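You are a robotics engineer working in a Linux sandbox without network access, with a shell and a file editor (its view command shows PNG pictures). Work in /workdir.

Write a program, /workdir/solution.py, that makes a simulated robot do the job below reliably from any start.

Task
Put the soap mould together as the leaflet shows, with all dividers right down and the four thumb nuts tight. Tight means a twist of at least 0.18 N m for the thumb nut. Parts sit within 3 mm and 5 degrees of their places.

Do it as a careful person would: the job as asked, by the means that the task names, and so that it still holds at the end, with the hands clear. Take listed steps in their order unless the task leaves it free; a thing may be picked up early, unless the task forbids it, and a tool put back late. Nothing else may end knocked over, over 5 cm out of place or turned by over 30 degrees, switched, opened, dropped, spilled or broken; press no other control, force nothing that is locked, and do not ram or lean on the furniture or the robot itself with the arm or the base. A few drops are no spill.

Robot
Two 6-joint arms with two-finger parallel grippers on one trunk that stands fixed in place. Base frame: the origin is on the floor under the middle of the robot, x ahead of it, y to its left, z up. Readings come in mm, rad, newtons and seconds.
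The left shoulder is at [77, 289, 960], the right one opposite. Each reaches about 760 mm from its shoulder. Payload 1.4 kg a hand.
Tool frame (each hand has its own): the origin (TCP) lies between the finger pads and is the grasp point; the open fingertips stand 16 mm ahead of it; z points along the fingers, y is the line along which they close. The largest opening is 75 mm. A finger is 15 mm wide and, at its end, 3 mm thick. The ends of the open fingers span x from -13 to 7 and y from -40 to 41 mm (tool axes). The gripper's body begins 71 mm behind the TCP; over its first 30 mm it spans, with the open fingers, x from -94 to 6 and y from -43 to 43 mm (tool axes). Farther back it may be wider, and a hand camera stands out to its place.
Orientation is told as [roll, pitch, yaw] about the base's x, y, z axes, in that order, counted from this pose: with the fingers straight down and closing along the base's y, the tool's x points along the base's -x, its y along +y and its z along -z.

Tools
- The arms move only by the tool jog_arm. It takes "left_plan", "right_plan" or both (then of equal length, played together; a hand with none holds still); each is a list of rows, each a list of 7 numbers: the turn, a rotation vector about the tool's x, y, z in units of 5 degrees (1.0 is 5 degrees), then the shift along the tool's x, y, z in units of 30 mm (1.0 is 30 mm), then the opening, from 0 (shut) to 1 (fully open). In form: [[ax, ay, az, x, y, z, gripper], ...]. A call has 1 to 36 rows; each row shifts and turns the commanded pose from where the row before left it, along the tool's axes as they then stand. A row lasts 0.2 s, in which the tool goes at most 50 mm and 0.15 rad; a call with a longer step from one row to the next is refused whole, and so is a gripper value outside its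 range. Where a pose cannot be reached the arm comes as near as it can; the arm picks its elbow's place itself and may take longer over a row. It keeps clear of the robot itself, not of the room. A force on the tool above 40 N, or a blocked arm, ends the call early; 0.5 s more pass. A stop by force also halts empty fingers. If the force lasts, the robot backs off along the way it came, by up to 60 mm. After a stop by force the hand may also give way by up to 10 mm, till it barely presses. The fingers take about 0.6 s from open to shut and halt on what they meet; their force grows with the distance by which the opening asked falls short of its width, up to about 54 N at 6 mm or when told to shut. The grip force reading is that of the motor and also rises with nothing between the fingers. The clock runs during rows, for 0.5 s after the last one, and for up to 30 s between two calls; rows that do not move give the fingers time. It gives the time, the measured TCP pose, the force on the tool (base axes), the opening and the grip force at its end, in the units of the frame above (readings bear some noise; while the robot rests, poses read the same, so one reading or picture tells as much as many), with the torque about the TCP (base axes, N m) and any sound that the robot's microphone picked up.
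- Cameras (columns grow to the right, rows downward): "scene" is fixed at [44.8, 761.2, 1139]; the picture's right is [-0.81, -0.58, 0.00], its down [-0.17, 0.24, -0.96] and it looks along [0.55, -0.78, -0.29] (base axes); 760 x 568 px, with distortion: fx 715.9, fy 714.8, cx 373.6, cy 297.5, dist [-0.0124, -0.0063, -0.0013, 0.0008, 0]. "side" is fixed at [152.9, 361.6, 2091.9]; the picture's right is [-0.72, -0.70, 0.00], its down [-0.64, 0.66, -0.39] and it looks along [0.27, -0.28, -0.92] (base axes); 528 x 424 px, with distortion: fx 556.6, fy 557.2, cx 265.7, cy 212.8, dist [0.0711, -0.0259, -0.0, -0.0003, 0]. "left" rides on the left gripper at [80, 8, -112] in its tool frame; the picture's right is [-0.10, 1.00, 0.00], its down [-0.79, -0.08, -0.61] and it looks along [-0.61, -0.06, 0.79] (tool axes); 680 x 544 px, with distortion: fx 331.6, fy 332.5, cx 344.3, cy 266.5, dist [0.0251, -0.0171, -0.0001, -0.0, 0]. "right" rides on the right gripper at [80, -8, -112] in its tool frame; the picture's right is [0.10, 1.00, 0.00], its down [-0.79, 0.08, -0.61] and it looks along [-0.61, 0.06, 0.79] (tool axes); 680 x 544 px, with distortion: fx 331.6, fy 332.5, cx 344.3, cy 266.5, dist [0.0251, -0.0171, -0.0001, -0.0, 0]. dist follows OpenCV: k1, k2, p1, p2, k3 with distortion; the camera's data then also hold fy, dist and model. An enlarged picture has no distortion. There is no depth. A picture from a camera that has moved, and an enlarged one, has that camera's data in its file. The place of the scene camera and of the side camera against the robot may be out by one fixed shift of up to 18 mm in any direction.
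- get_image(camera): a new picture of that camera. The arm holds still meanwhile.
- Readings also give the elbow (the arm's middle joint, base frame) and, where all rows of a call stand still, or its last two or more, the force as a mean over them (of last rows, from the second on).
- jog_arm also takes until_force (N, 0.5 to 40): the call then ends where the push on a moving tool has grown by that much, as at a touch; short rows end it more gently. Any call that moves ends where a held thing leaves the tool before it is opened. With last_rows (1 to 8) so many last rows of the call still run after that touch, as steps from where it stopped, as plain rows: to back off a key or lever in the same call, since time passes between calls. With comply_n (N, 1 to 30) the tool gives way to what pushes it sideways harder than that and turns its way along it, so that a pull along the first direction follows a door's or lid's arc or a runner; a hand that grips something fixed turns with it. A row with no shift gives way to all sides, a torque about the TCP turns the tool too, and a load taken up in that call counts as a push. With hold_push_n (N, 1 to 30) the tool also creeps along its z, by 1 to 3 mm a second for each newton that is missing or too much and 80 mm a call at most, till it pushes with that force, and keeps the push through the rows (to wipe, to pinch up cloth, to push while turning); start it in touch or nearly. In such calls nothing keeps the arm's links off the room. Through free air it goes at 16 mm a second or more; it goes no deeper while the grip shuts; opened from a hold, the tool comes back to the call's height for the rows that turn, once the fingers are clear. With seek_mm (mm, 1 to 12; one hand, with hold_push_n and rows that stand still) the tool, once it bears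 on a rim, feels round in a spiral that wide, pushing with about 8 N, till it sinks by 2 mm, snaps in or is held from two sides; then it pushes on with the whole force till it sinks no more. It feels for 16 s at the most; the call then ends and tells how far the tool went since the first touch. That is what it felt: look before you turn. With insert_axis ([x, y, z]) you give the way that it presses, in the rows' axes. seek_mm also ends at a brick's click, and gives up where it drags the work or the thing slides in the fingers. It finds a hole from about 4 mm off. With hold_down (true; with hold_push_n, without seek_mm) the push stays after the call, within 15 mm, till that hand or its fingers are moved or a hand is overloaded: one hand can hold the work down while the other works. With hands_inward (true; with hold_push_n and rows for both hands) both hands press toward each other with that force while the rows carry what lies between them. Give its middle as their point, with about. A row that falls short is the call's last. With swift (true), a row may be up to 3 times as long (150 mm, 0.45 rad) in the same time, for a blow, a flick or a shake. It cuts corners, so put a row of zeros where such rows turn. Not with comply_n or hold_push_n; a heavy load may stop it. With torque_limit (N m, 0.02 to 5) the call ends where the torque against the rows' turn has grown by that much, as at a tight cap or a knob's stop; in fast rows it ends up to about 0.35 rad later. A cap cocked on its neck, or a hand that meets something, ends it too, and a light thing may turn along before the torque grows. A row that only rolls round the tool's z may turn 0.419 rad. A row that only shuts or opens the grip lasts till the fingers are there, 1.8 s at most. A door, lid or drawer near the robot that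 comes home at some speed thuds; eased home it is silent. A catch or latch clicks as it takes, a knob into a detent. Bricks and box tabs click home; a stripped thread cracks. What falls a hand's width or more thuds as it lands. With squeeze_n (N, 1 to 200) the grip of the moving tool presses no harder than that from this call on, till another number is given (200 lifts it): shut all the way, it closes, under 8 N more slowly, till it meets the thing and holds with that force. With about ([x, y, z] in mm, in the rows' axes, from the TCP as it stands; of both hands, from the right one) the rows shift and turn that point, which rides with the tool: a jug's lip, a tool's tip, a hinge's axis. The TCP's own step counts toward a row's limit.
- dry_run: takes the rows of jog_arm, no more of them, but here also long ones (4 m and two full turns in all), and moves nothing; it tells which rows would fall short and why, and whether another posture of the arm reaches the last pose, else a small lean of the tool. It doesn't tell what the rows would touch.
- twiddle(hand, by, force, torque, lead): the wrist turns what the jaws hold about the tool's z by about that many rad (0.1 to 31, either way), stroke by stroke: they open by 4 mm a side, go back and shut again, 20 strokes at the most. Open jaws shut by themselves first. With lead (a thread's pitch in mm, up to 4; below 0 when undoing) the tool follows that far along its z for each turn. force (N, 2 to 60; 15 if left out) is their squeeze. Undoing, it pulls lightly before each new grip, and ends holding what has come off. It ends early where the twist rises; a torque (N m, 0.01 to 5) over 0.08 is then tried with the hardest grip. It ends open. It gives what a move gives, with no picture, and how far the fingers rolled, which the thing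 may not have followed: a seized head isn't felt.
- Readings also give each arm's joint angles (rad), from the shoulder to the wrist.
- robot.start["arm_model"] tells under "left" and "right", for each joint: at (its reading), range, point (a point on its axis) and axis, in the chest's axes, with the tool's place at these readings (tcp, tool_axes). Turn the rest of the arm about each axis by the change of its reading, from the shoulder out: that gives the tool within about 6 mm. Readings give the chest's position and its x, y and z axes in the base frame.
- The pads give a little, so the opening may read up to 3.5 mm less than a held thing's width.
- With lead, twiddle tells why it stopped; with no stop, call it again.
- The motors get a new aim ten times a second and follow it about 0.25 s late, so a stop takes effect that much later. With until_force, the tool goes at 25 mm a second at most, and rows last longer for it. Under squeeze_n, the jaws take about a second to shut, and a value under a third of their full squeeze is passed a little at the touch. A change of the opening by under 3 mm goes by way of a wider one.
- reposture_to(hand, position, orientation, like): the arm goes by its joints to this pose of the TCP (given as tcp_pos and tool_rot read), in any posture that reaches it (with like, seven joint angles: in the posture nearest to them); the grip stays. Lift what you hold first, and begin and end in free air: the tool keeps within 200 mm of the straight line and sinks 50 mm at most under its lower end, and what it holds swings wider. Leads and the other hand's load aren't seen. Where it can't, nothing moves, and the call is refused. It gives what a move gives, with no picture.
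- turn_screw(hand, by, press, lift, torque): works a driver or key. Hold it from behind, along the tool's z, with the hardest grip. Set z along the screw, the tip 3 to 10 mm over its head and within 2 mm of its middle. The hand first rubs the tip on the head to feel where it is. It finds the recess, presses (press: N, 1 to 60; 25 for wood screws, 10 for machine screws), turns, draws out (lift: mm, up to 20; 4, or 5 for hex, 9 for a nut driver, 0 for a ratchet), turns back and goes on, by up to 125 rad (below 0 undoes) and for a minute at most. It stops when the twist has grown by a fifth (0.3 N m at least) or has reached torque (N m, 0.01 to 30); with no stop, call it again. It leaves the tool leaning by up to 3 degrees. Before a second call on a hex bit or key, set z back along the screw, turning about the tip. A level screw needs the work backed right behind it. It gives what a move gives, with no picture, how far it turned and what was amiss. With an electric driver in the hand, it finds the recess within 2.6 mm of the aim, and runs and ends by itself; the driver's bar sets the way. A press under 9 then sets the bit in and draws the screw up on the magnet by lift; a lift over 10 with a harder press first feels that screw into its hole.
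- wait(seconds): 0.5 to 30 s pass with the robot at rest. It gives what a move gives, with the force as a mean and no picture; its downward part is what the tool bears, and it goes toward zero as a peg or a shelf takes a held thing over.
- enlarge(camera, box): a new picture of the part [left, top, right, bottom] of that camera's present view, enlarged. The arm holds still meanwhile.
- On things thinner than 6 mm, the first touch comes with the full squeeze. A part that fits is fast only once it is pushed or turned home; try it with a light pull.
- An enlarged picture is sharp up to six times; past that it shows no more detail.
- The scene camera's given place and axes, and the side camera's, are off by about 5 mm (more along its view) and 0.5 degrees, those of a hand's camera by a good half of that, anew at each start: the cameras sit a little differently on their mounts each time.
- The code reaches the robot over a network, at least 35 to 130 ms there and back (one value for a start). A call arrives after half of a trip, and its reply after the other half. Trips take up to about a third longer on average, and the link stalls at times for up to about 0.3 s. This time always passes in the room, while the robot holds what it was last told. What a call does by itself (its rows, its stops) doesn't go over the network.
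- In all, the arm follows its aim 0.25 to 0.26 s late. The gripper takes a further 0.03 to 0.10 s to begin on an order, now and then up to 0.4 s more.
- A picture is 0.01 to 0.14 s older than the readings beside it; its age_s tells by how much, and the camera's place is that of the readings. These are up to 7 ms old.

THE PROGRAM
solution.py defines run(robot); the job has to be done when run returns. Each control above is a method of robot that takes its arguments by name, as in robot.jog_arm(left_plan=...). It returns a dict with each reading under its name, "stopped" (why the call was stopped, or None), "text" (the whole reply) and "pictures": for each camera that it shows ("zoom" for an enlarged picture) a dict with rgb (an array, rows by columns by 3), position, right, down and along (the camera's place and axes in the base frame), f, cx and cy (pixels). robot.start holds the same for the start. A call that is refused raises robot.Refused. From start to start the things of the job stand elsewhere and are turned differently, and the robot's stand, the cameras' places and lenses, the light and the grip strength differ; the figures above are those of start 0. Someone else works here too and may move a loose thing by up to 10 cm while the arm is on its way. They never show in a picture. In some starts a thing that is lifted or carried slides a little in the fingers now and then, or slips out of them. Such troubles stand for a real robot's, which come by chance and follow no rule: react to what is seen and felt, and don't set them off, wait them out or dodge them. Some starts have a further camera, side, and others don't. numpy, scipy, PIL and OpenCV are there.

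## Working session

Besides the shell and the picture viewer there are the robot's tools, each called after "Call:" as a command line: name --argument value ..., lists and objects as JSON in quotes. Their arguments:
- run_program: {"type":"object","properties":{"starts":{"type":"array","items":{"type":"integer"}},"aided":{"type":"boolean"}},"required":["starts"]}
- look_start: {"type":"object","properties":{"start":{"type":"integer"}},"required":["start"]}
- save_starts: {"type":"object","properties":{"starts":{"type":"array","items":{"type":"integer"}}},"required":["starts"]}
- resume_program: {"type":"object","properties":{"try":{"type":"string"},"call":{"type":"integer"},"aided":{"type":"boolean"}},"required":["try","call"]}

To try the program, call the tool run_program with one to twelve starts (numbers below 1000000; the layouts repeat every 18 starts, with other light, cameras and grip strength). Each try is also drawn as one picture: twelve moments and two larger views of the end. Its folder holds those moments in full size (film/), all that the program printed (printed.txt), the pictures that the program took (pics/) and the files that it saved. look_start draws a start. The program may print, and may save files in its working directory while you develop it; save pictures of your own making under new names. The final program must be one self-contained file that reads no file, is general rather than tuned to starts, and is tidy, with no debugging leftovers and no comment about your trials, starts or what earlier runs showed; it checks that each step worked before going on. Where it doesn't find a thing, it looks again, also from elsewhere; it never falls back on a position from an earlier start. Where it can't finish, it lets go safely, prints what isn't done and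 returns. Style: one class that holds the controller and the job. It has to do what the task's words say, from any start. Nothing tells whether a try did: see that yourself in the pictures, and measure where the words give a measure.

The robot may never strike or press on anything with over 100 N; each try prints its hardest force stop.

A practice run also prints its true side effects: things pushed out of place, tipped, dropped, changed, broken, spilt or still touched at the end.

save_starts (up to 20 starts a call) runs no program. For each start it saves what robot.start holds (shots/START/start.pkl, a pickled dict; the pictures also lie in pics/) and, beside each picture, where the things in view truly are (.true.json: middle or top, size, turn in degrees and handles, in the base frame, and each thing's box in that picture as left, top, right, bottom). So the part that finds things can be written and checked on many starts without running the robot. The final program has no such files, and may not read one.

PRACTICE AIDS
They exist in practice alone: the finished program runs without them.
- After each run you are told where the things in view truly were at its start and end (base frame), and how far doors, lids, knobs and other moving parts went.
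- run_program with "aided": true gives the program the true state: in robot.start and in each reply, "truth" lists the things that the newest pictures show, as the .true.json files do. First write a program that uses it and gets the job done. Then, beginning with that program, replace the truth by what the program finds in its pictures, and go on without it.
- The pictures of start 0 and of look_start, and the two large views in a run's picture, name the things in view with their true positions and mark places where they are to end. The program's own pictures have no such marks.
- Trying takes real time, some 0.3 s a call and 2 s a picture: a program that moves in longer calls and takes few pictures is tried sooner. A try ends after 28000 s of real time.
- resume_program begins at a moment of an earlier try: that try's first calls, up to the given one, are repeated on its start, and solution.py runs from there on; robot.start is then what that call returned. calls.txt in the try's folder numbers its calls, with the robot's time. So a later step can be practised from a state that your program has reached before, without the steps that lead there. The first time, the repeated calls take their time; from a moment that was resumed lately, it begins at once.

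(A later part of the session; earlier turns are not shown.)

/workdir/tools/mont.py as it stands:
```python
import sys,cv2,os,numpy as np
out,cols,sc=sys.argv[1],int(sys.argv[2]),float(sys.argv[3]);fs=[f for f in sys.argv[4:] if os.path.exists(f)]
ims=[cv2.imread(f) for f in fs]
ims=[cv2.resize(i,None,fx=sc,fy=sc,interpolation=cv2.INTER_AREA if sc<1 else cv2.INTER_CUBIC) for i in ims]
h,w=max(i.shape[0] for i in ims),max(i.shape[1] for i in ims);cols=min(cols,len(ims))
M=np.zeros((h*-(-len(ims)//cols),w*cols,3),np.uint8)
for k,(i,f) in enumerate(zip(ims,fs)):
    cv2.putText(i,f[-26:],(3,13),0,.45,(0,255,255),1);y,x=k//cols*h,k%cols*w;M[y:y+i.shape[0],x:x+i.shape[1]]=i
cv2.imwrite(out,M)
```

```bash
cd /workdir; sed -n 90,175p src/87_nuts.py; sed -n 100,176p src/86_fitting.py; grep -n "" runs/032_start108/calls.txt | awk '{print $1,$2,$4}' | sed 's/^[0-9]*://' | awk '$2>950 && $2<1420' | tr '\n' ';' | sed 's/jog_arm/j/g;s/enlarge/E/g' | cut -c1-6000
```

```text
    def tighten(self, arm, nut, hold, angle):
        """Turns a seated nut on with a firm grip; tells whether it came to resist enough.

        The same turn with open fingers first tells how much of the torque read is friction.
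        """
        readings = []
        for step in range(-3, 10):
            arm.opening = NUT_OPENING * (step < 0)
            self.swing(arm, nut, hold, angle - 0.06 * step, angle - 0.06 * (step + 1), 0, 0.025, squeeze_n=200)
            readings.append(self.reply[arm.name + '_wrist_torque'][2])
            twist = np.mean(readings[-3:]) - np.clip(np.mean(readings[:3]), 0.08, 0.2)
            self.note('tighten', readings[-1], round(twist, 2), arm.width, round(heading(self.relative(arm, self.base) @ inverse(hold)), 3), (1000 * (arm.aim - arm.q)).round())
            if twist > TIGHT or step > 2 and twist < 0.08:
                break
        self.grip(arm, 0)
        self.grip(arm, NUT_OPENING)
        return twist > TIGHT - 0.03

    def screw(self, arm, nut):
        """Runs a nut down its stud till it resists, then tightens it."""
        endings = self.endings(nut, nut.place)[arm]
        if endings.min() == np.inf:
            raise Setback('the stud is out of reach')
        hold = HOLDS['nut'].tools[endings.argmin()]
        angles, spanned = self.stroke_angles(arm, self.pose(self.base) @ nut.place, hold[None])
        first, last = angles[spanned][[0, -1]]
        middle = np.clip(angles[0, 21], last + 0.65, first - 0.3)
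        torque = 0.09
        self.line(arm, self.around(nut, hold, np.clip(self.bearing(arm, nut, hold, middle), last, first)), 8)
        for _ in range(14):
            before = self.lift_of(nut)
            resists = self.run_down(arm, nut, hold, first, last, torque)
            torque += 0.04 * resists  # it may have been the friction of a joint that turns back
            self.swing_back(arm, nut, hold, middle, middle + 0.3)
            self.look_at_nut(arm, nut)
            if self.lift_of(nut) < (3.2 if resists or self.lift_of(nut) > before - 0.25 else 0):
                nut.done = self.tighten(arm, nut, hold, middle)
                if nut.done:
                    break
        self.withdraw(arm, NUT_OPENING)
        if not nut.done:
            raise Setback('a nut does not get tight')

    def screwer(self, nut, present=None):
        """The arm that turns a nut best, and its hold; it shouldn't have to reach across."""
        endings, aside = self.endings(nut, nut.place), self.pose(nut)[1, 3]
        costs = {arm: endings[arm].min() + max(0, -arm.side * aside) / 60 - 0.8 * (arm is present)
                 for arm in self.arms}
        arm = min(costs, key=costs.get)
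        return arm, HOLDS['nut'].tools[endings[arm].argmin()]

    def return_to_nut(self, nut):
        """Brings a hand down around a nut that is on its stud already; gives that hand."""
        arm, hold = self.screwer(nut)
        turned = inverse(self.pose(self.base)) @ self.screwing_costs(arm, nut.place, hold[None])[1][0]
        self.park(self.other(arm))
        arm.opening = NUT_OPENING + 6
        self.travel(arm, shifted(self.pose(self.base) @ turned, 40 * Z) @ hold)
        self.look_at_nut(arm, nut)
        self.line(arm, shifted(self.pose(self.base) @ turned, self.lift_of(nut) * Z) @ hold, 8)
        return arm
        return 0.5 - 0.5 * np.tanh((np.linalg.norm(errors * step.matters, axis=-1) - 1.3) / 0.7)

    def best_aside(self, step, weights):
        """Where to aim, given how likely each of the pictures' possible errors is by now."""
        mean = -weights @ BIASES / weights.sum()
        asides = np.where(step.matters > 0, np.vstack([mean, -BIASES[:150]]), mean)
        return asides[(self.chance_at(step, asides[:, None] + BIASES) @ weights).argmax()]

    def feel_way(self, arm, eyes):
        """Lowers the held part stage by stage; where it catches, lifts it and tries a little aside."""
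        part, weights, trim = arm.holding, np.ones(len(BIASES)), np.zeros(3)
        stages = STAGES[part.name]
        for back, step in zip(stages, stages[1:]):
            entering, enough = step.lifts < step.gate, step.gate - (1.7 if part.name == 'nut' else 3)
            for attempt in itertools.count():
                aside = self.best_aside(step, weights) + attempt / 3 * step.along * X
                if attempt:
                    self.lower(arm, back, (3, 3), aside + trim)
                offsets = self.lower(arm, step, (1.7, 1.3), aside + trim)
                miss = self.errors_of(offsets) - aside - step.along * X
                if offsets[entering, 2].max() > enough - 1.2:
                    self.shove(arm, -3.5 * Z)
                    offsets = self.offsets(part)
                    self.note('pressed', offsets.round(1).tolist())
                if attempt or step is stages[-1] or offsets[entering, 2].max() > enough - 1.2:
                    offsets = self.inspect(arm, eyes)
                entered = offsets[entering, 2].max() < enough and abs(offsets[:, :2]).max() < 4.5
                chances = self.chance_at(step, BIASES + self.errors_of(offsets))
                weights *= 0.1 + (chances if entered else 1 - chances)
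                if entered:
                    break
                trim = np.clip(trim - 0.6 * miss, -3, 3)
                self.save('caught')
                if attempt == 6:
                    raise Setback('the %s does not go in' % part.name)

    def engage(self, arm, place, goal):
        """Brings the held part over its place and into its guides; gives the hands that watch."""
        part, first = arm.holding, STAGES[arm.holding.name][0]
        turned = inverse(goal) @ self.pose(self.base) @ place
        self.attach(part, arm, turned)
        part.place, arm.take.hold = place, inverse(turned) @ arm.take.hold
        self.begun.append(place)
        self.travel(arm, shifted(self.poised(part, first), 19 * Z))
        eyes = [arm, *self.watch(self.other(arm), self.target(part)[:3, 3] + first.gate * Z + 10 * Z)]
        self.inspect(arm, eyes, 4, 0.07)
        for attempt in range(3):
            if attempt:
                self.lower(arm, stage(first.gate, first.lifts - first.gate + 14, first.along), (5, 5))
            miss = self.errors_of(self.lower(arm, first, (4, 1.2), learn=0.8)) - first.along * X
            if np.all(abs(miss) < (1.5, 1.1, 1.1)):
                break
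        self.inspect(arm, eyes, 0.6, 0.01)
        self.feel_way(arm, eyes)
        return eyes

    def seat(self, arm, eyes):
        """Presses the held bar right down, lets go of it and checks how it sits."""
        part = arm.holding
        outward = self.pose(self.base)[:3, :3] @ (unit(part.place[:3, 3] * [1, 1, 0]) + X * (part.name != 'end'))
        if all(self.lower(arm, stage(0, (lift, lift)), (5, 4))[:, 2].max() > 23 for lift in (16, 6)):
            raise Setback('the %s sticks' % part.name)
        for depth in (-5, -12):
            offsets = self.lower(arm, stage(0, (depth, depth)), (6, 2),
                                 force=1.2 * outward * (part.name != 'short divider'))
            if offsets[:, 2].max() < 1.8 or (height := self.inspect(arm, eyes)[:, 2].max()) < 1.8:
                break
            if height > 23:
                raise Setback('the %s sticks' % part.name)
        self.attach(part, self.base)
        self.withdraw(arm, arm.take.width + 14)
        self.loosen(part, [0.7, 0.7, 0.7, 0.01, 0.007, 0.007])
        part.done = any(self.examine(part, some) > 0.5 and self.sits(part) for some in ([arm], eyes))
        if not part.done:
            raise Setback('the %s does not sit right' % part.name)
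        self.impose(part, self.base, part.place, [0.6, 0.6, 0.2, 0.008, 0.002, 0.005])

381 952.2 j;382 952.3 E;383 955.0 j;384 963.4 j;385 968.4 j;386 976.5 j;387 981.5 j;388 984.3 j;389 985.1 reposture_to;390 985.8 reposture_to;391 988.4 j;392 988.4 E;393 990.3 j;394 991.8 j;395 993.4 j;396 995.1 j;397 996.7 j;398 998.3 j;399 999.8 j;400 1001.4 j;401 1002.9 j;402 1004.5 j;403 1006.0 j;404 1007.6 j;405 1009.2 j;406 1010.1 j;407 1011.5 j;408 1012.4 j;409 1014.4 j;410 1019.4 j;411 1024.0 j;412 1024.0 E;413 1027.3 j;414 1029.9 j;415 1031.3 j;416 1033.3 j;417 1038.6 j;418 1042.2 j;419 1042.2 E;420 1042.3 E;421 1045.2 j;422 1045.3 E;423 1045.3 E;424 1049.2 j;425 1049.3 E;426 1049.3 E;427 1053.2 j;428 1054.1 j;429 1055.3 j;430 1057.2 j;431 1063.4 j;432 1068.0 j;433 1068.0 E;434 1070.7 j;435 1072.0 j;436 1076.0 j;437 1085.7 j;438 1092.5 j;439 1103.3 j;440 1110.1 j;441 1121.9 j;442 1128.6 j;443 1140.8 j;444 1147.6 j;445 1159.2 j;446 1163.7 j;447 1163.8 E;448 1167.4 j;449 1178.9 j;450 1185.5 j;451 1197.1 j;452 1203.9 j;453 1215.5 j;454 1222.2 j;455 1233.6 j;456 1240.4 j;457 1250.0 j;458 1254.5 j;459 1254.6 E;460 1258.2 j;461 1265.1 j;462 1265.8 reposture_to;463 1266.6 reposture_to;464 1269.0 j;465 1269.0 E;466 1271.0 j;467 1272.5 j;468 1274.1 j;469 1275.8 j;470 1277.4 j;471 1279.0 j;472 1280.5 j;473 1281.5 j;474 1282.4 j;475 1283.4 j;476 1285.5 j;477 1290.3 j;478 1296.5 j;479 1296.5 E;480 1300.0 j;481 1302.4 j;482 1303.9 j;483 1305.8 j;484 1311.0 j;485 1316.4 j;486 1316.5 E;487 1316.5 E;488 1321.6 j;489 1323.1 j;490 1324.9 j;491 1326.7 j;492 1328.4 j;493 1328.5 E;494 1328.5 E;495 1334.4 j;496 1336.0 j;497 1336.0 E;498 1336.0 E;499 1340.0 j;500 1342.8 j;501 1344.3 j;502 1344.4 E;503 1344.4 E;504 1348.9 j;505 1352.1 j;506 1353.6 j;507 1353.7 E;508 1353.7 E;509 1361.1 j;510 1362.1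 j;511 1364.4 j;512 1367.2 j;513 1369.7 j;514 1372.1 j;515 1372.8 reposture_to;516 1375.0 j;517 1377.8 j;518 1386.3 j;519 1388.9 j;520 1393.9 j;521 1394.0 E;522 1394.4 E;523 1395.1 E;524 1397.1 j;525 1401.9 j;526 1402.0 E;527 1402.8 E;528 1406.3 j;529 1406.4 E;530 1406.7 E;531 1411.1 j;532 1411.2 E;533 1411.6 E;534 1414.2 j;535 1414.2 E;536 1414.7 E;537 1419.5 j;
```

```bash
cd /workdir; python3 tools/mont.py v/m.jpg 3 0.65 runs/032_start108/film/0[6-9]*.png runs/032_start108/film/1*.png
```

```text
(no output)
```

View /workdir/v/m.jpg

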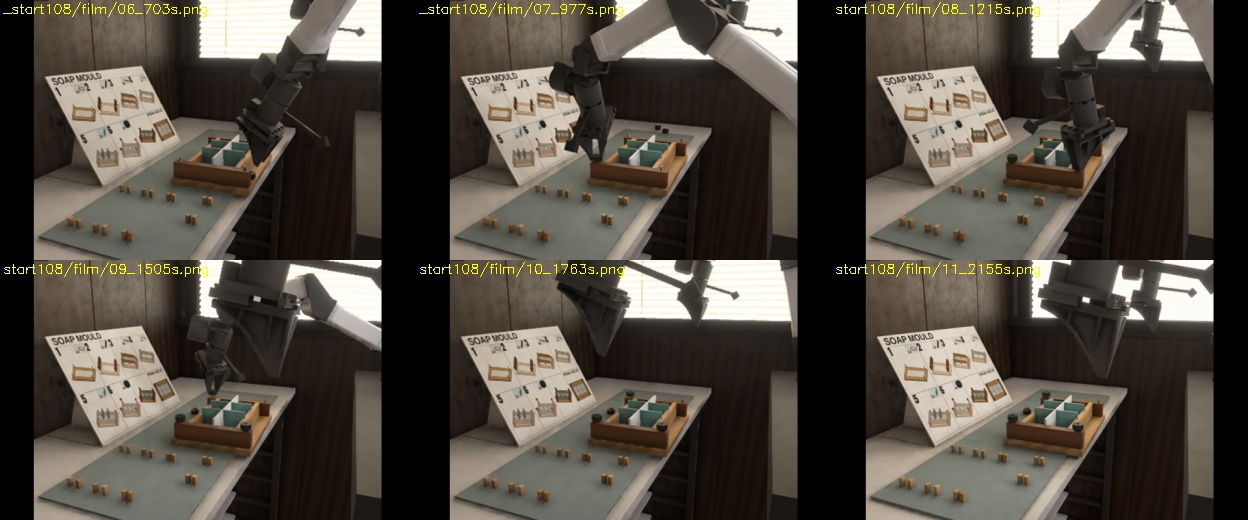

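```bash
cd /workdir; P=runs/032_start108/pics; python3 tools/mont.py v/m.jpg 4 0.6 $(for i in 486 487 493 494 497 498 502 503 507 508 521 522; do ls $P/${i}_zoom.png; done)
```

```text
ls: cannot access 'runs/032_start108/pics/486_zoom.png': No such file or directory
ls: cannot access 'runs/032_start108/pics/487_zoom.png': No such file or directory
ls: cannot access 'runs/032_start108/pics/493_zoom.png': No such file or directory
ls: cannot access 'runs/032_start108/pics/494_zoom.png': No such file or directory
ls: cannot access 'runs/032_start108/pics/497_zoom.png': No such file or directory
ls: cannot access 'runs/032_start108/pics/498_zoom.png': No such file or directory
ls: cannot access 'runs/032_start108/pics/502_zoom.png': No such file or directory
ls: cannot access 'runs/032_start108/pics/503_zoom.png': No such file or directory
ls: cannot access 'runs/032_start108/pics/507_zoom.png': No such file or directory
ls: cannot access 'runs/032_start108/pics/508_zoom.png': No such file or directory
ls: cannot access 'runs/032_start108/pics/521_zoom.png': No such file or directory
ls: cannot access 'runs/032_start108/pics/522_zoom.png': No such file or directory
Traceback (most recent call last):
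  File "/workdir/tools/mont.py", line 5, in <module>
    h,w=max(i.shape[0] for i in ims),max(i.shape[1] for i in ims);cols=min(cols,len(ims))
        ~~~^^^^^^^^^^^^^^^^^^^^^^^^^
ValueError: max() iterable argument is empty
```

View /workdir/v/m.jpg

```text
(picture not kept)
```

```bash
cd /workdir; ls runs/032_start108/pics/*.png | sed 's/.*\///;s/_zoom.png//' | tr '\n' ' '
```

```text
000_left.png 000_right.png 000_scene.png 000_side.png 002 003 006 007 010 011 013 014 017 020 032 033 038 048 049 054 055 059 060 066 070 088 092 100 101 103 104 109 110 116 119 137 140 141 144 154 155 159 160 163 164 170 173 186 187 193 194 198 199 203 204 208 211 231 233 234 238 251 252 256 257 260 261 267 270 280 281 285 286 291 292 297 298 302 303 306 307 311 312 315 316 321 324 331 332 335 336 340 341 346 350 361 365 376 377 384 385 387 388 404 418 431 442 462 470 471 473 474 476 477 484 500 513 519 534 541 542 548 549 552 553 557 558 563 564 577 578 579 582 583 585 586 588 589 591 592 596 605 606 610 611 613 614 630 643 655 662 677 691 692 694 695 697 698 700 701 703 704 706 707 710 711 713 714 716 717 719 720 722 723 725 726 728 729 731 732 734 735 737 738 740 741 743 744 746 747 749 750 752 753 755 756 758 759 761 762 764 765 767 768 770 771 774 775 777 778 780 781 783 784 786 787 789 790 792 793 795 796 798 799 801 802 804 805 807 808 810 811 813 814 816 817 819 820 822 823 825 826 828 829 831 832 834 835 838 839 841 842 844 845 847 848 850 851 853 854 856 857 859 860 862 863 865 866 868 869 871 872 874 875 877 878 880 881 883 884 886 887 889 890 892 893 895 896 898 899 901 902 904 905 907 908 911 912 914 915 917 918 920 921 923 924 926 927 929 930 932 933 935 936 938 939 941 942 944 945 947 948 950 951 953 954 956 957 959 960 962 963 965 966 968 969 
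```

```bash
cd /workdir; P=runs/032_start108/pics; python3 tools/mont.py v/m.jpg 4 0.6 $(for i in 541 542 548 549 552 553 557 558 563 564 577 579; do ls $P/${i}_zoom.png; done)
```

```text
(no output)
```

View /workdir/v/m.jpg

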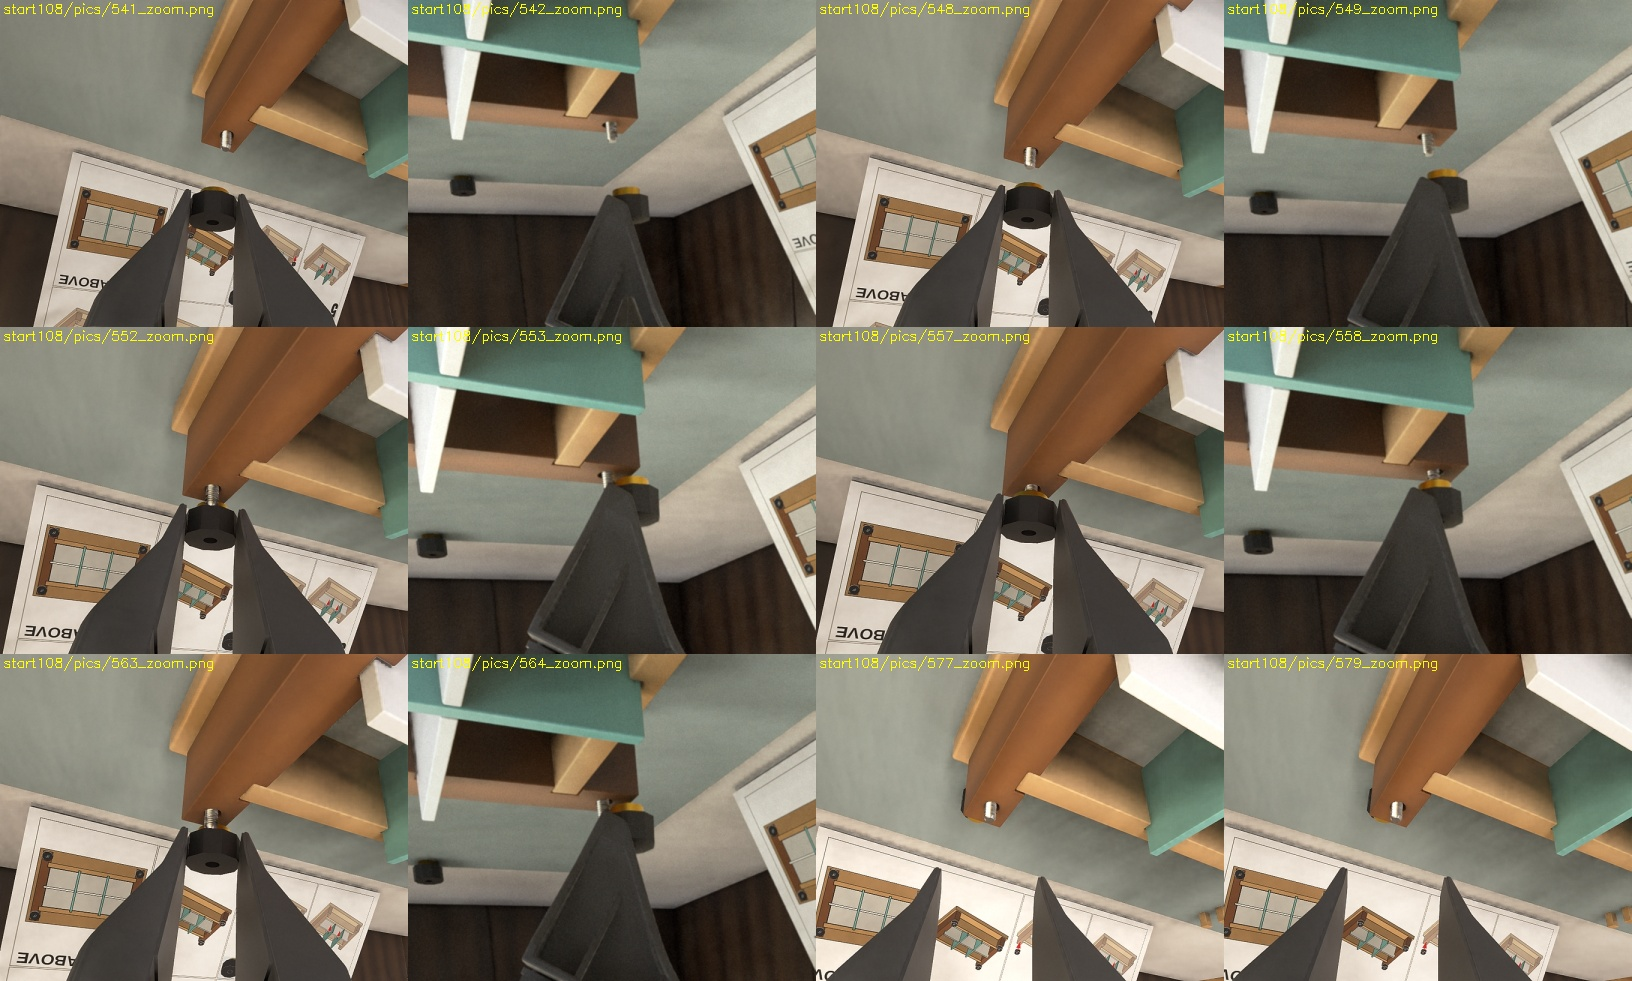

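```bash
cd /workdir; sed -n 1,100p src/86_fitting.py; grep -n "^STAGES" -B8 -A14 src/10*; grep -n "^SLIDES\|^WOBBLE\|^BIASES" -A1 src/10*; grep -n "def shove" -A16 src/*.py | cut -d- -f3-; sed -n 125,190p src/30_vision.py; cat tools/rep.py
```

```text
    # ------------------------------------------------------------------------ fitting a part

    def watch(self, arm, point):
        """Posts a free hand so that its camera sees a point past the working hand, out of its way."""
        cloud, back = self.obstacles(arm), -45 * self.other(arm).T[:3, 2]
        high = cloud[cloud[:, 2] > BOARD + 80]
        cloud = np.vstack([cloud, high - 40 * Z, high - 80 * Z, high - 80 * Z + back])
        for away, lean, azimuth in itertools.product((150, 180, 210, 250, 300), (0.6, 0.8, 1.0), (0.8, 1.05, 1.3)):
            pose = frame(point, turn(Z, -arm.side * azimuth) @ turn(Y, -lean) @ DOWN) @ frame(-away * Z)
            if self.strain(arm, pose) < 1 and self.clearance(pose, 0, cloud) > 20:
                arm.opening = 0
                self.travel(arm, pose)
                return [arm]
        return []

    def feet(self, part, pose):
        """The two ends of a part's lower edge."""
        length, _, height = part.shape.size
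        return carry(pose, [(way * (length / 2 - 3), 0, -height / 2) for way in (1, -1)])

    def target(self, part):
        """Where a part has to go, given where the parts that guide it truly stand on the base."""
        guides = [other for other in self.kit if other.done and other.name == GUIDES.get(part.name)]
        feet = self.feet(part, part.place)
        for guide in guides:
            near = np.linalg.norm(feet - guide.place[:3, 3], axis=1).argmin()
            feet[near] = carry(guide.T @ inverse(guide.place), feet[near])
        along = feet[0] - feet[1]
        return self.pose(self.base) @ frame([*feet.mean(0)[:2], part.place[2, 3]],
                                            turn(Z, np.arctan2(along[1], along[0])))

    def offsets(self, part):
        """How far each foot is from its place: along the part, across it and upward."""
        target = self.target(part)
        return (self.feet(part, self.pose(part)) - self.feet(part, target)) @ target[:3, :3]

    def poised(self, part, step, aside=np.zeros(3)):
        """The hand's pose at a stage of the held part's way in, a little aside as given."""
        length, _, height = part.shape.size
        rotation = turn(Z, (aside[1] - aside[2]) / length) @ turn(Y, (step.lifts[1] - step.lifts[0]) / length)
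        sole = frame((step.along + aside[0], aside[1:].mean(), step.lifts.mean() - height / 2), rotation)
        return self.target(part) @ sole @ frame(height / 2 * Z) @ inverse(part.T)

    def lower(self, arm, step, speeds, aside=np.zeros(3), **options):
        """Takes the held part to a stage; gives its offsets by the readings."""
        part = arm.holding
        self.follow({arm: self.descent(arm, self.poised(part, step, aside), *speeds)}, **options)
        self.note('lowered', step.lifts, aside, self.offsets(part).round(1).tolist())
        self.check_hold(arm)
        return self.offsets(part)

    def mould(self):
        """The base and all that is on it, after allowing for a shift by a touch."""
        parts = [part for part in self.kit if part.known and part.parent is self.base]
        self.loosen(self.base, [0.3, 0.3, 0, 0, 0, 0.002])
        for part in parts:
            self.loosen(part, np.multiply([0.1, 0.1, 0.02, 0.001, 0, 0.0005], part.name != 'nut'))
        return [self.base, *parts]

    def examine(self, part, eyes):
        """Looks at a part and the mould with the given hands; tells how well the part is borne out."""
        reach = part.shape.corners * (5 if part.name == 'nut' else 1.2)
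        bounds = np.vstack([carry(pose, reach) for pose in (self.pose(part), self.target(part))])
        if part.name != 'nut':
            bounds = np.vstack([bounds, carry(self.pose(self.base), self.base.shape.corners)])
        views = [self.photograph(eye, bounds) for eye in eyes]
        self.interpret(views, [*{part: 0, **dict.fromkeys(self.mould())}])
        self.note('seen', self.offsets(part).round(1).tolist(), step_between(inverse(part.parent.take.hold) if part.parent in self.arms else part.place, part.T))
        self.check_mould([view.seen for view in views])
        return max(view.seen[part][0] for view in views)

    def inspect(self, arm, eyes, slide=0.6, swivel=0.02):
        """Gives the held part's offsets, allowing for a slide and a swivel in the fingers."""
        part = arm.holding
        self.check_hold(arm)
        self.in_hand(arm, part.T, slide, swivel)
        if self.examine(part, eyes) < 0.45:
            arm.take.direct = False
            raise Setback('the %s has turned in the fingers' % part.name)
        if part.name != 'nut' and self.pose(part)[:3, 1] @ self.target(part)[:3, 1] < 0:
            raise Setback('the %s faces the wrong way' % part.name)
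        return self.offsets(part)

    def check_mould(self, seen):
        marks = np.array([mark for each in seen for part, mark in each.items()
                          if self.base in (part, part.parent)])
        if marks[:, 0] @ marks[:, 1] < 0.4 * marks[:, 1].sum():
            self.base.known = False
            raise Setback('the base is not where it was')

    @staticmethod
    def errors_of(offsets):
        """The offsets that matter on the way in: along the part, and across it at either foot."""
        return np.r_[offsets[:, 0].mean(), offsets[:, 1]]

    @staticmethod
    def chance_at(step, errors):
        """How likely a part passes a stage with these errors."""
        return 0.5 - 0.5 * np.tanh((np.linalg.norm(errors * step.matters, axis=-1) - 1.3) / 0.7)
375-    be over that edge, a shift along the part, and which errors (see BIASES) would make it catch.
376-    """
377-    return Record(gate=gate, lifts=np.add(gate, lifts), along=along, matters=np.array(matters))
378-
379-
380-# Long bars go in one foot first; between grooves, that foot then makes room for the other.
381-BETWEEN_ENDS = [stage(WALL_TOP, (9, 18), -1.3), stage(WALL_TOP, (-6, 3), -1.3, (0, 1, 0)),
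382-                stage(WALL_TOP, (-14, -6), 1.3, (0, 0, 1))]
383:STAGES = {
384-    'end': [stage(STUD_TOP, (9, 18)), stage(STUD_TOP, (-6, 3), 0, (1, 1, 0)),
385-            stage(STUD_TOP, (-14, -6), 0, (0.5, 0, 1))],
386-    'side': BETWEEN_ENDS, 'long divider': BETWEEN_ENDS,
387-    'short divider': [stage(DIVIDER_TOP, (9, 9)), stage(DIVIDER_TOP, (-7, -7), 0, (1, 0, 0)),
388-                      stage(WALL_TOP, (-7, -7), 0, (0, 0.7, 0.7)), stage(28, (-7, -7), 0, (0, 0.7, 0.7))],
389-    'nut': [stage(STUD_TOP - WALL_TOP, (9, 9)), stage(STUD_TOP - WALL_TOP, (-7, -7), 0, (1, 0.7, 0.7))]}
390-SLIDES = [(5, 0, 0), (-5, 0, 0), (0, 5, 0), (0, -5, 0), (0, 0, 0.1), (0, 0, -0.1)]  # in the fingers
391-NUT_OPENING = 37.0
392-TIGHT = 0.29  # N m, well over the least twist that counts as tight
393-# Errors that the pictures may have about a bar: along it, and across it at either foot.
394-BIASES = np.random.default_rng(0).standard_t(5, (1500, 3)) @ [[0.8, 0, 0], [0, 0.8, 0.8], [0, 0.4, -0.4]]
395-PATIENCE = 25  # how many setbacks it takes to give up
396-SEARCH_ORDER = ['short divider', 'long divider', 'side', 'end', 'nut']
397-
103:WOBBLE = np.array([1.0, 1.2, 1.5, 2.0, 2.0, 2.0]) / 1000
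104-STEP = np.array([0.9, 0.6, 0.6, 1.0, 1.5, 2.0]) / 1000  # smaller moves aren't worth making
--
390:SLIDES = [(5, 0, 0), (-5, 0, 0), (0, 5, 0), (0, -5, 0), (0, 0, 0.1), (0, 0, -0.1)]  # in the fingers
391-NUT_OPENING = 37.0
--
394:BIASES = np.random.default_rng(0).standard_t(5, (1500, 3)) @ [[0.8, 0, 0], [0, 0.8, 0.8], [0, 0.4, -0.4]]
395-PATIENCE = 25  # how many setbacks it takes to give up
src/50_motion.py:117:    def shove(self, arm, by):
        """Shifts the aim from where it was, without any correction for friction or a miss."""
        pose, points, axes = chain(arm.side, arm.aim)
        change = np.linalg.solve(jacobian(points, axes, pose[:3, 3]), np.r_[by, 0, 0, 0])
        self.send({arm: arm.aim + np.outer([0.25, 0.5, 0.75, 1, 1], change)})

    # ------------------------------------------------------------------------ keeping clear

    def furnishings(self, without=()):
        """Points on the leaflet and on the known parts."""
        clouds = [carry(self.pose(part), part.shape.skin) for part in self.parts if part.known and part not in without]
        return np.vstack([*clouds, carry(self.room(), LEAFLET) if self.board.known else np.zeros((0, 3))])

    def obstacles(self, arm, without=(), parked=False):
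        """Points on everything that this arm has to keep clear of, the other one perhaps parked."""
        other = self.other(arm)
        return np.vstack([self.furnishings([arm.holding, *without]),
        edges.alike = inside[best]
        edges.weights = edges.strength * edges.trust * np.minimum(1, 0.25 + 2 * edges.alike)
        edges.width = width

    def evidence(self, edges):
        """The normal equations of the samples for a twist, each edge being off a little as a whole."""
        miss, slope = self.misfit(edges, edges.lines)
        scale, rows = 0.55 * edges.width, np.c_[slope, miss]
        weights = edges.weights / (1 + (miss / scale) ** 2) ** 2 / (1.5 * scale) ** 2
        segments = edges.part.shape.segments[edges.index]
        blur = np.hypot(EDGE_BLUR, MODEL_BLUR * np.linalg.norm(slope[:, :3], axis=1))
        shared = blur[:, None] * np.c_[segments[:, None] == np.unique(segments), edges.bold]
        mixed = shared.T * weights @ rows
        return rows.T * weights @ rows - mixed.T @ np.linalg.solve(
            shared.T * weights @ shared + np.eye(len(mixed)), mixed)

    def fit(self, views, parts, narrowing=0.6):
        """Refines the whole estimate by the parts' edges in the views; returns those edges."""
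        start, total = self.snapshot(), np.zeros(len(self.cov))
        pairs = [(view, part, None) for view in views for part in parts]
        while True:
            solids, found = self.solids(*parts), []
            for view, part, width in pairs:
                edges = self.edges_in(view, part, solids)
                if edges is not None:
                    width = width or np.clip(2 * self.doubt(edges) + view.focal / 300, 2.5, 24)
                    self.trace(edges, width)
                    edges.chain = self.twist(part) - self.twist(view.node)
                    found.append(edges)
            for _ in range(2):
                information, pull = np.zeros_like(self.cov), np.zeros(len(total))
                for edges in found:
                    evidence = self.evidence(edges)
                    information += edges.chain.T @ evidence[:6, :6] @ edges.chain
                    pull += edges.chain.T @ evidence[:6, 6]
                spread = np.linalg.solve(np.eye(len(total)) + self.cov @ information, self.cov)
                total = spread @ (pull + information @ total)
                self.restore(start, total)
            if all(edges.width <= FINEST for edges in found):
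                break
            pairs = [(edges.view, edges.part, max(FINEST, narrowing * edges.width)) for edges in found]
        self.cov = (spread + spread.T) / 2
        return found

    def marks(self, edges):
        """How well the picture confirms each sample, from 0 to 1."""
        miss = self.misfit(edges, edges.lines)[0] / (0.8 + edges.view.focal / 700)
        return (np.exp(-0.5 * miss ** 2) * np.minimum(1, 2.5 * edges.strength)
                * np.minimum(1, 0.3 + 4 * edges.alike))

    def agreement(self, found, part):
        """The share of the part's edges that the pictures confirm, and their number of samples."""
        found = [edges for edges in found if edges.part is part]
        count = sum(edges.trust.sum() for edges in found)
        return float(sum(edges.trust @ self.marks(edges) for edges in found) / max(count, 1)), int(count)

    def weigh_flip(self, view, part):
        """Turns a part over if the pictures so far speak for its other side."""
        pose = part.T
        for side, sign in ((pose @ part.shape.flip, -1), (pose, 1)):
            part.T = side
            edges = self.edges_in(view, part, self.solids())
            if edges is not None:
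                self.trace(edges, 1.5)
                part.evidence += sign * (edges.trust * edges.detail) @ (self.marks(edges) - 0.45)
        if part.evidence < 0:
# offline access to a dev run: states and pictures by call number
import sys,os;sys.path.insert(0,'/workdir/tools')
from off import *
import core
_src=open('/workdir/dev/common.py').read().replace("open('log.txt','w')","sys.stdout")
exec(_src)
def rundir(r): return r if '/' in r else glob.glob('/workdir/runs/'+r.replace('_','_start'))[0]
_maps={}
def picture(r,n):
    d=rundir(r)
    if d not in _maps:
        calls=[int(l.split()[0]) for l in open(d+'/calls.txt') if 'enlarge' in l]
        fs=sorted(glob.glob(d+'/pics/*zoom.png'),key=lambda f:int(os.path.basename(f).split('_')[0]))
        _maps[d]=dict(zip(calls[-len(fs):],fs))
    return pic(_maps[d][n])
class Quiet(Dev):
    def note(self,*a): pass
    def save(self,*a): pass
def load(r,n,cls=Quiet):
    return cls.load(Record(start={'time_s':0},Refused=KeyError),rundir(r)+'/state%04d.pkl'%n)
def states(r): return sorted(int(f[-8:-4]) for f in glob.glob(rundir(r)+'/state*.pkl'))
def reading_camera(p):
    return frame(p['position'],Rotation.from_matrix(np.array([p['right'],p['down'],p['along']]).T).as_matrix())
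def whose(a,p):
    return min(a.arms,key=lambda arm:np.linalg.norm(a.pose(arm.camera)[:3,3]-p['position']))
from reps import replies
_R={}
def at(r,n,cls=Quiet):
    """the last saved state before call n, with the readings brought up to n"""
    if r not in _R: _R[r]=replies(r)
    s=[x for x in states(r) if x<n][-1];a=load(r,s,cls)
    for k in range(s+1,n+1):
        if 'left_tcp_pos' in _R[r][k][3]: a.read(_R[r][k][3])
    return a
def view_at(a,r,n):
    p=picture(r,n);return a.new_view(a.left if _R[r][n][2]['camera']=='left' else a.right,p)
def confirms(r):
    """call numbers of the pictures from the hover before a pick"""
    out=[];armed=None
    for l in open(rundir(r)+'/log.txt'):
        w=l.split()
        if len(w)>3 and w[2]=='plan': armed=w[3] if w[3] in('end','side','nut') else w[3]+' '+w[4]
        if len(w)>3 and w[2]=='look' and armed: out.append((int(w[0]),armed));armed=None
        if 'SETBACK' in l: armed=None
    return out
```

```bash
cd /workdir; cat dev/full.py | head -90; ls runs/029_start90 | head -20; ls -d runs/0[23]*; grep -n "'nut'" src/10*
```

```text
PATIENCE=12
class Capped(Dev):
    def advance(self):
        if self.reply['time_s']>2700: L('TIME CAP');return False
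        return super().advance()
def run(robot):
    a=Capped(Tap(robot))
    try: a.run()
    except Exception:
        L(traceback.format_exc());print(traceback.format_exc()[-900:])
    a.show();print('calls',a.robot.n)
calls.txt
film
film.png
follows.pkl
log.txt
o0005_l.jpg
o0006_r.jpg
o0008_l.jpg
o0009_r.jpg
o0011_l.jpg
o0012_r.jpg
o0014_l.jpg
o0016_r.jpg
o0025_l.jpg
o0026_r.jpg
o0029_r.jpg
o0039_l.jpg
o0039_r.jpg
o0046_l.jpg
o0046_r.jpg
runs/020_start1
runs/020_start5
runs/021_start18
runs/021_start21
runs/021_start24
runs/021_start26
runs/021_start27
runs/021_start28
runs/021_start29
runs/021_start30
runs/021_start31
runs/021_start32
runs/021_start33
runs/021_start35
runs/022_start36
runs/022_start39
runs/022_start40
runs/022_start43
runs/022_start44
runs/022_start45
runs/022_start46
runs/022_start47
runs/022_start48
runs/022_start49
runs/022_start50
runs/022_start51
runs/023_start48
runs/023_start50
runs/023_start51
runs/024_start54
runs/024_start55
runs/024_start56
runs/024_start58
runs/024_start59
runs/024_start60
runs/024_start66
runs/024_start67
runs/024_start68
runs/024_start69
runs/024_start70
runs/024_start71
runs/025_start0
runs/025_start13
runs/025_start15
runs/025_start5
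runs/026_start0
runs/026_start13
runs/026_start15
runs/026_start5
runs/027_start12
runs/027_start15
runs/027_start30
runs/027_start33
runs/028_start72
runs/028_start73
runs/028_start74
runs/028_start75
runs/028_start76
runs/028_start77
runs/028_start78
runs/028_start79
runs/028_start80
runs/028_start81
runs/028_start82
runs/028_start83
runs/029_start84
runs/029_start85
runs/029_start86
runs/029_start87
runs/029_start88
runs/029_start89
runs/029_start90
runs/029_start91
runs/029_start92
runs/029_start93
runs/029_start94
runs/029_start95
runs/030_start87
runs/031_start100
runs/031_start101
runs/031_start102
runs/031_start103
runs/031_start104
runs/031_start105
runs/031_start106
runs/031_start107
runs/031_start96
runs/031_start97
runs/031_start98
runs/031_start99
runs/032_start108
runs/032_start109
runs/032_start110
runs/032_start111
runs/032_start112
runs/032_start113
runs/032_start114
runs/032_start115
runs/032_start116
runs/032_start117
runs/032_start118
runs/032_start119
221:WEIGHTS = {'end': 1.0, 'side': 0.55, 'long divider': 0.6, 'short divider': 0.3, 'nut': 0.15}  # N
341:        'nut': make_shape([('black', prism_edges(circle(12.75, count=20), -3.7, 8.5, 0)
347:    nut = shapes['nut']
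352:        shape.flip = frame(4.8 * Z * (name == 'nut'), turn(X, np.pi))
365:    'nut': [frame((x, y, WALL_TOP + 8.5)) for x, y in STUDS]}
389:    'nut': [stage(STUD_TOP - WALL_TOP, (9, 9)), stage(STUD_TOP - WALL_TOP, (-7, -7), 0, (1, 0.7, 0.7))]}
396:SEARCH_ORDER = ['short divider', 'long divider', 'side', 'end', 'nut']
400:                                        ('short divider', Z, 2), ('nut', Z, 18)]}
432:    for about, lean in itertools.product(SYMMETRIES['nut'], np.radians(np.arange(-180, 180, 15))):
463:    pads, widths, costs, families = map(np.array, zip(*(nut_holds() if kind == 'nut' else bar_holds(kind))))
464:    skews = np.radians(np.arange(-42, 43, 6) if kind != 'nut' else [0])
470:    upright = (SYMMETRIES[kind][:, None] @ pads)[..., 2, 2].min(0) < (0.55 if kind == 'nut' else -0.55)
482:    if kind == 'nut':
```

```bash
cd /workdir; grep -n "def note" -A28 dev/common.py; awk '/plan nut/{f=1} f&&c<34{print substr($0,1,230);c++}' runs/029_start90/log.txt; grep -n "def in_hand" -A12 src/85*; grep -n "def weigh_flip" -B1 -A2 src/30*; sed -n 60,96p src/30_vision.py; sed -n 339,352p src/10*
```

```text
26:    def note(self, what, *a):
27-        n=self.robot.n;t=self.reply['time_s']
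28-        if what=='look':
29-            arm,v,how=a;cv2.imwrite('o%04d_%s.jpg'%(n,arm.name[0]),overlay(self,v),[1,88])
30-            L(n,t,'look',arm.name,' '.join('%s %.2f/%d'%(p.name[:2],*s) for p,s in v.seen.items() if s[1]>12 and (s[0]<.75 or p.parent in self.arms or p is self.base)),*(['SHAKEN']+[x.name for x in how[0]] if how[0] else []),*(['SLID',how[2]] if how[1] else []))
31-        elif what=='follow':
32-            arm,path,start,learn=a;last=path[-1]-path[len(path)//2]
33-            FOLLOWS.append(dict(n=n,side=arm.side,path=np.array(path),start=start,q=arm.q,aim=arm.aim,lag=arm.lag.copy(),learn=learn,hold=arm.holding and arm.holding.name))
34-            try: d=chain(arm.side,path[-1])[0][:3,3]-chain(arm.side,arm.q)[0][:3,3]
35-            except: d=0
36-            L(n,t,'  go',arm.name[0],len(path),np.round((path[-1]-arm.q)*1e3).astype(int),np.round(last*1e3).astype(int),d.round(1))
37-        else: L(n,t,what,*[getattr(x,'name',x) if isinstance(x,Record) else x for x in a])
38-    def save(self, tag=''):
39-        d={k:v for k,v in vars(self).items() if k not in('robot','reply','troubles')}
40-        def enc(x):
41-            return x
42-        class P(pickle.Pickler):
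43-            def persistent_id(s,o):
44-                if o is Record: return 'R'
45-                for k,sh in SHAPES.items():
46-                    if o is sh: return 'S'+k
47-        with open('state%04d.pkl'%self.robot.n,'wb') as f: P(f).dump(d)
48-        pickle.dump(FOLLOWS,open('follows.pkl','wb'));L(self.robot.n,'saved',tag)
49-    @classmethod
50-    def load(cls, robot, path):
51-        class U(pickle.Unpickler):
52-            def persistent_load(s,k): return Record if k=='R' else SHAPES[k[1:]]
53-        a=cls.__new__(cls);vars(a).update(U(open(path,'rb')).load());a.robot=Tap(robot,int(path[-8:-4]));a.reply=robot.start;a.troubles=(Setback,robot.Refused)
54-        for p in a.kit:
278 609.8 plan nut right False 3.9 0.0 [-1.98  0.    5.93] 0.5235987755982988
279 625.4   go l 25 [ 0  2  2 -5  4 -3] [-479 -387  236  143  -86 -498] [ 0.5  1.1 -0.9]
280 629.6   go r 17 [ 1 10  4  2 -1  2] [ 15 217 -55 -88 351 373] [-3.3 -0.2 -5.5]
281 629.6 look right ba 0.73/24 SHAKEN base table right
281 629.6 reconsider [0.84 0.84 0.69 0.56 0.25 0.36 0.45 0.55 0.33 0.38 0.27 0.47 0.26 0.13 0.44 0.5  0.41 0.25 0.38] [  0   0 179  44  40  43  51  44  49  47  40  89  87  89  89  92  87  90  94]
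282 633.4   go r 8 [  2   8 -12   1   1   4] [  0  17   5 -26   3  -1] [ 2.4  2.  -0.3]
283 636.0   go r 9 [-1  3  6  3 -1 -3] [ -3  41 -26 -17  -1  -2] [-3.1 -1.5 -3.3]
284 637.0 gripped 24.6 [-4.1   2.76 -1.56 -0.   -0.01  0.  ]
285 639.0   go r 6 [-2 -1  0 -2 -1  1] [  0 -19 -10  29   0   0] [ 0.7 -0.4  0.8]
285 639.0 risen 36 34.04846287909902
285 saved step
286 645.6   go r 25 [ -1   7 -19  16   2   2] [ 303  311 -234   43  147  370] [1.3 0.4 1.1]
287 648.0   go r 8 [  0  17 -16  -1   1   0] [  1  19   5 -22   1   1] [ 1.8  2.3 -3.7]
289 651.0   go r 6 [-3  5 -5 -3  3  1] [ 11 -21  -3  30   2  12] [ 2.2  0.5 -0.6]
290 651.0 look right ba 0.65/26 SHAKEN base table right
290 651.0 reconsider [0.88 0.84 0.55 0.57 0.32 0.55 0.45 0.59 0.5  0.4  0.29 0.53 0.45 0.35 0.49 0.47 0.57 0.25 0.47] [  0   0 174  47  42  48  47  44  51  44  43  91  93  86  87  92  92  91  93]
290 saved step
290 651.0 plan nut left True 1.6 0.0 [-1.98  0.    5.93] 0.5235987755982988
291 659.8   go r 31 [  1   0   3 -10  -3   4] [-611 -448  231  268 -246 -655] [ 1.8  0.6 -0.8]
292 665.8   go l 26 [ 0  5 -9  4 -3  2] [ 447  211  169 -485  128  372] [ 1.1 -1.8  0.4]
293 665.8 look left ba 0.58/26 SHAKEN base table left
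293 665.8 reconsider [0.75 0.78 0.49 0.5  0.3  0.53 0.49 0.55 0.45 0.36 0.27 0.47 0.32 0.39 0.39 0.47 0.53 0.24 0.24] [  0   0 175  42  45  48  49  44  48  43  46  88  94  88  91  94  96  90  85]
294 669.9   go l 9 [ 1  4 -1 -3  1 -2] [ -2  32 -12 -22  -2  -1] [ 0.3 -0.3 -0.9]
295 672.4   go l 9 [ 0 -1  0  5  2  4] [ -9  41 -14 -30  -4  -8] [-0.6  0.4  0.1]
296 673.4 gripped 24.6 [-2.45 -1.29  0.17  0.   -0.01 -0.  ]
297 675.4   go l 6 [0 3 6 1 0 0] [  0 -22 -12  35   0   0] [-2.4  1.6 -2.6]
297 675.4 risen 36 38.55572265280989
297 saved step
298 679.6   go l 17 [ 1 -6  9 -6  0 -3] [-171  230 -376  128 -125 -229] [-0.7 -0.2  0.8]
299 685.1   go r 23 [ 2  2 -5  3 -7 -3] [ 338  358 -140 -550 -296 -120] [-0.6  1.7  0.8]
301 685.1 look left nu 0.97/19 ba 0.54/39 lo 0.57/18
301 685.1 look right 
301 685.1 seen [[0.2, 1.3, 38.3], [0.2, 1.2, 38.5]] [ 0.1  -0.03  0.73 -0.01  0.01 -0.  ]
302 688.8   go l 10 [ 0 -4  1 -9  1 -1] [  0   7   9 -16   0   0] [ 2.2 -0.2  2.3]
38:    def in_hand(self, arm, pose, slide, swivel):
39-        """Sets the held part's pose, which the pads fix but for a slide and a turn between them."""
40-        part, closing = arm.holding, np.eye(3)[abs(pose[1, :3]).argmax()]
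41-        spread = np.r_[np.where(closing, 0.5, slide), np.where(closing, swivel, 0.02)]
42-        if part.name == 'nut':
43-            spread = np.r_[[min(slide, 1.5)] * 3, swivel, swivel, 0.001]
44-        self.put(part, arm, arm.T @ pose, spread)
45-
46-    def check_hold(self, arm):
47-        if abs(arm.width - arm.take.width) > (3 if arm.take.width < 8 else 4.5):
48-            raise Setback('the %s has slipped' % arm.holding.name)
49-
50-    def straddle(self, take, goal):
180-
181:    def weigh_flip(self, view, part):
182-        """Turns a part over if the pictures so far speak for its other side."""
183-        pose = part.T
        return shown, spots

    def solids(self, *more):
        parts = [part for part in self.parts if part.known or part in more]
        return [(self.pose(part), part.shape.boxes) for part in parts]

    def edges_in(self, view, part, solids):
        """The part's edge samples that the view should show."""
        shape, pose, camera = part.shape, self.pose(part), self.pose(view.node)
        points, outward, outline, crease = contour(shape, carry(inverse(pose), camera[:3, 3]))
        index = np.flatnonzero(outline | crease)
        index = index[self.in_sight(view, carry(pose, points[index]), solids)[0]]
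        if len(index) < 4:
            return None
        to_camera = inverse(camera) @ pose
        spots, ahead, outside, further = (pixels(view, carry(to_camera, points[index] + 0.1 * offset))
                                          for offset in (0, shape.along[index], outward[index], X))
        tangents = unit(ahead - spots)
        normals = tangents[:, ::-1] * [1, -1]
        crosswise = abs(((ahead - spots)[:, ::-1] * [1, -1] * unit(further - spots)).sum(1)) / 0.1  # px a mm
        normals *= np.where(((outside - spots) * normals).sum(1) < 0, -1, 1)[:, None]
        bold = (outline | shape.mark)[index]
        underside = np.minimum(shape.first @ pose[2, :3], shape.second @ pose[2, :3])[index] < -0.7
        return Record(view=view, part=part, index=index, points=points[index], spots=spots, tangents=tangents,
                      normals=normals, colours=shape.colours[index], bold=bold,
                      trust=np.where(bold & ~underside, 1, 0.3),
                      detail=shape.detail[index] * np.clip(2.5 * crosswise - 0.5, 0, 1))

    def misfit(self, edges, lines):
        """How far (px) the samples lie from the given lines, and its slope against a twist."""
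        camera = self.pose(edges.view.node)
        world = carry(self.pose(edges.part), edges.points)
        local = carry(inverse(camera), world)
        slope = np.c_[edges.normals, -(edges.normals * local[:, :2]).sum(1) / local[:, 2]]
        slope = slope * (edges.view.focal / local[:, 2:]) @ camera[:3, :3].T
        miss = lines - (pixels(edges.view, local) * edges.normals).sum(1)
        return miss, np.c_[slope, np.cross(world - PIVOT, slope)]
                                  turn(X, np.pi / 2)),
        'short divider': bar_shape('teal', 118, 56, 5, [(0, 6.1, 29)], 0.4, turn(X, -np.pi / 2)),
        'nut': make_shape([('black', prism_edges(circle(12.75, count=20), -3.7, 8.5, 0)
                            + mark_edges(circle(3.15, count=8)[::-1], 8.5)),
                           ('brass', prism_edges(circle(8), -8.5, -3.7, 0))],
                          [*knob, ((-6, -6, -8.5), (6, 6, 0))], ((-13, -13, -8.5), (13, 13, 8.5)))}
    for name in ('board', 'base'):
        shapes[name].skin = np.vstack([box_skin(*box, 6) for box in shapes[name].boxes[1:]])
    nut = shapes['nut']
    nut.corners = np.vstack([np.c_[circle(radius, count=10), np.full(10, height)]
                             for radius, height in ((12.5, 8.5), (12.5, -3.7), (7.8, -8.5))])
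    nut.skin = np.vstack([nut.corners, 8.5 * Z])
    for name, shape in shapes.items():  # the edges by which a part differs from itself turned over
        shape.flip = frame(4.8 * Z * (name == 'nut'), turn(X, np.pi))
```

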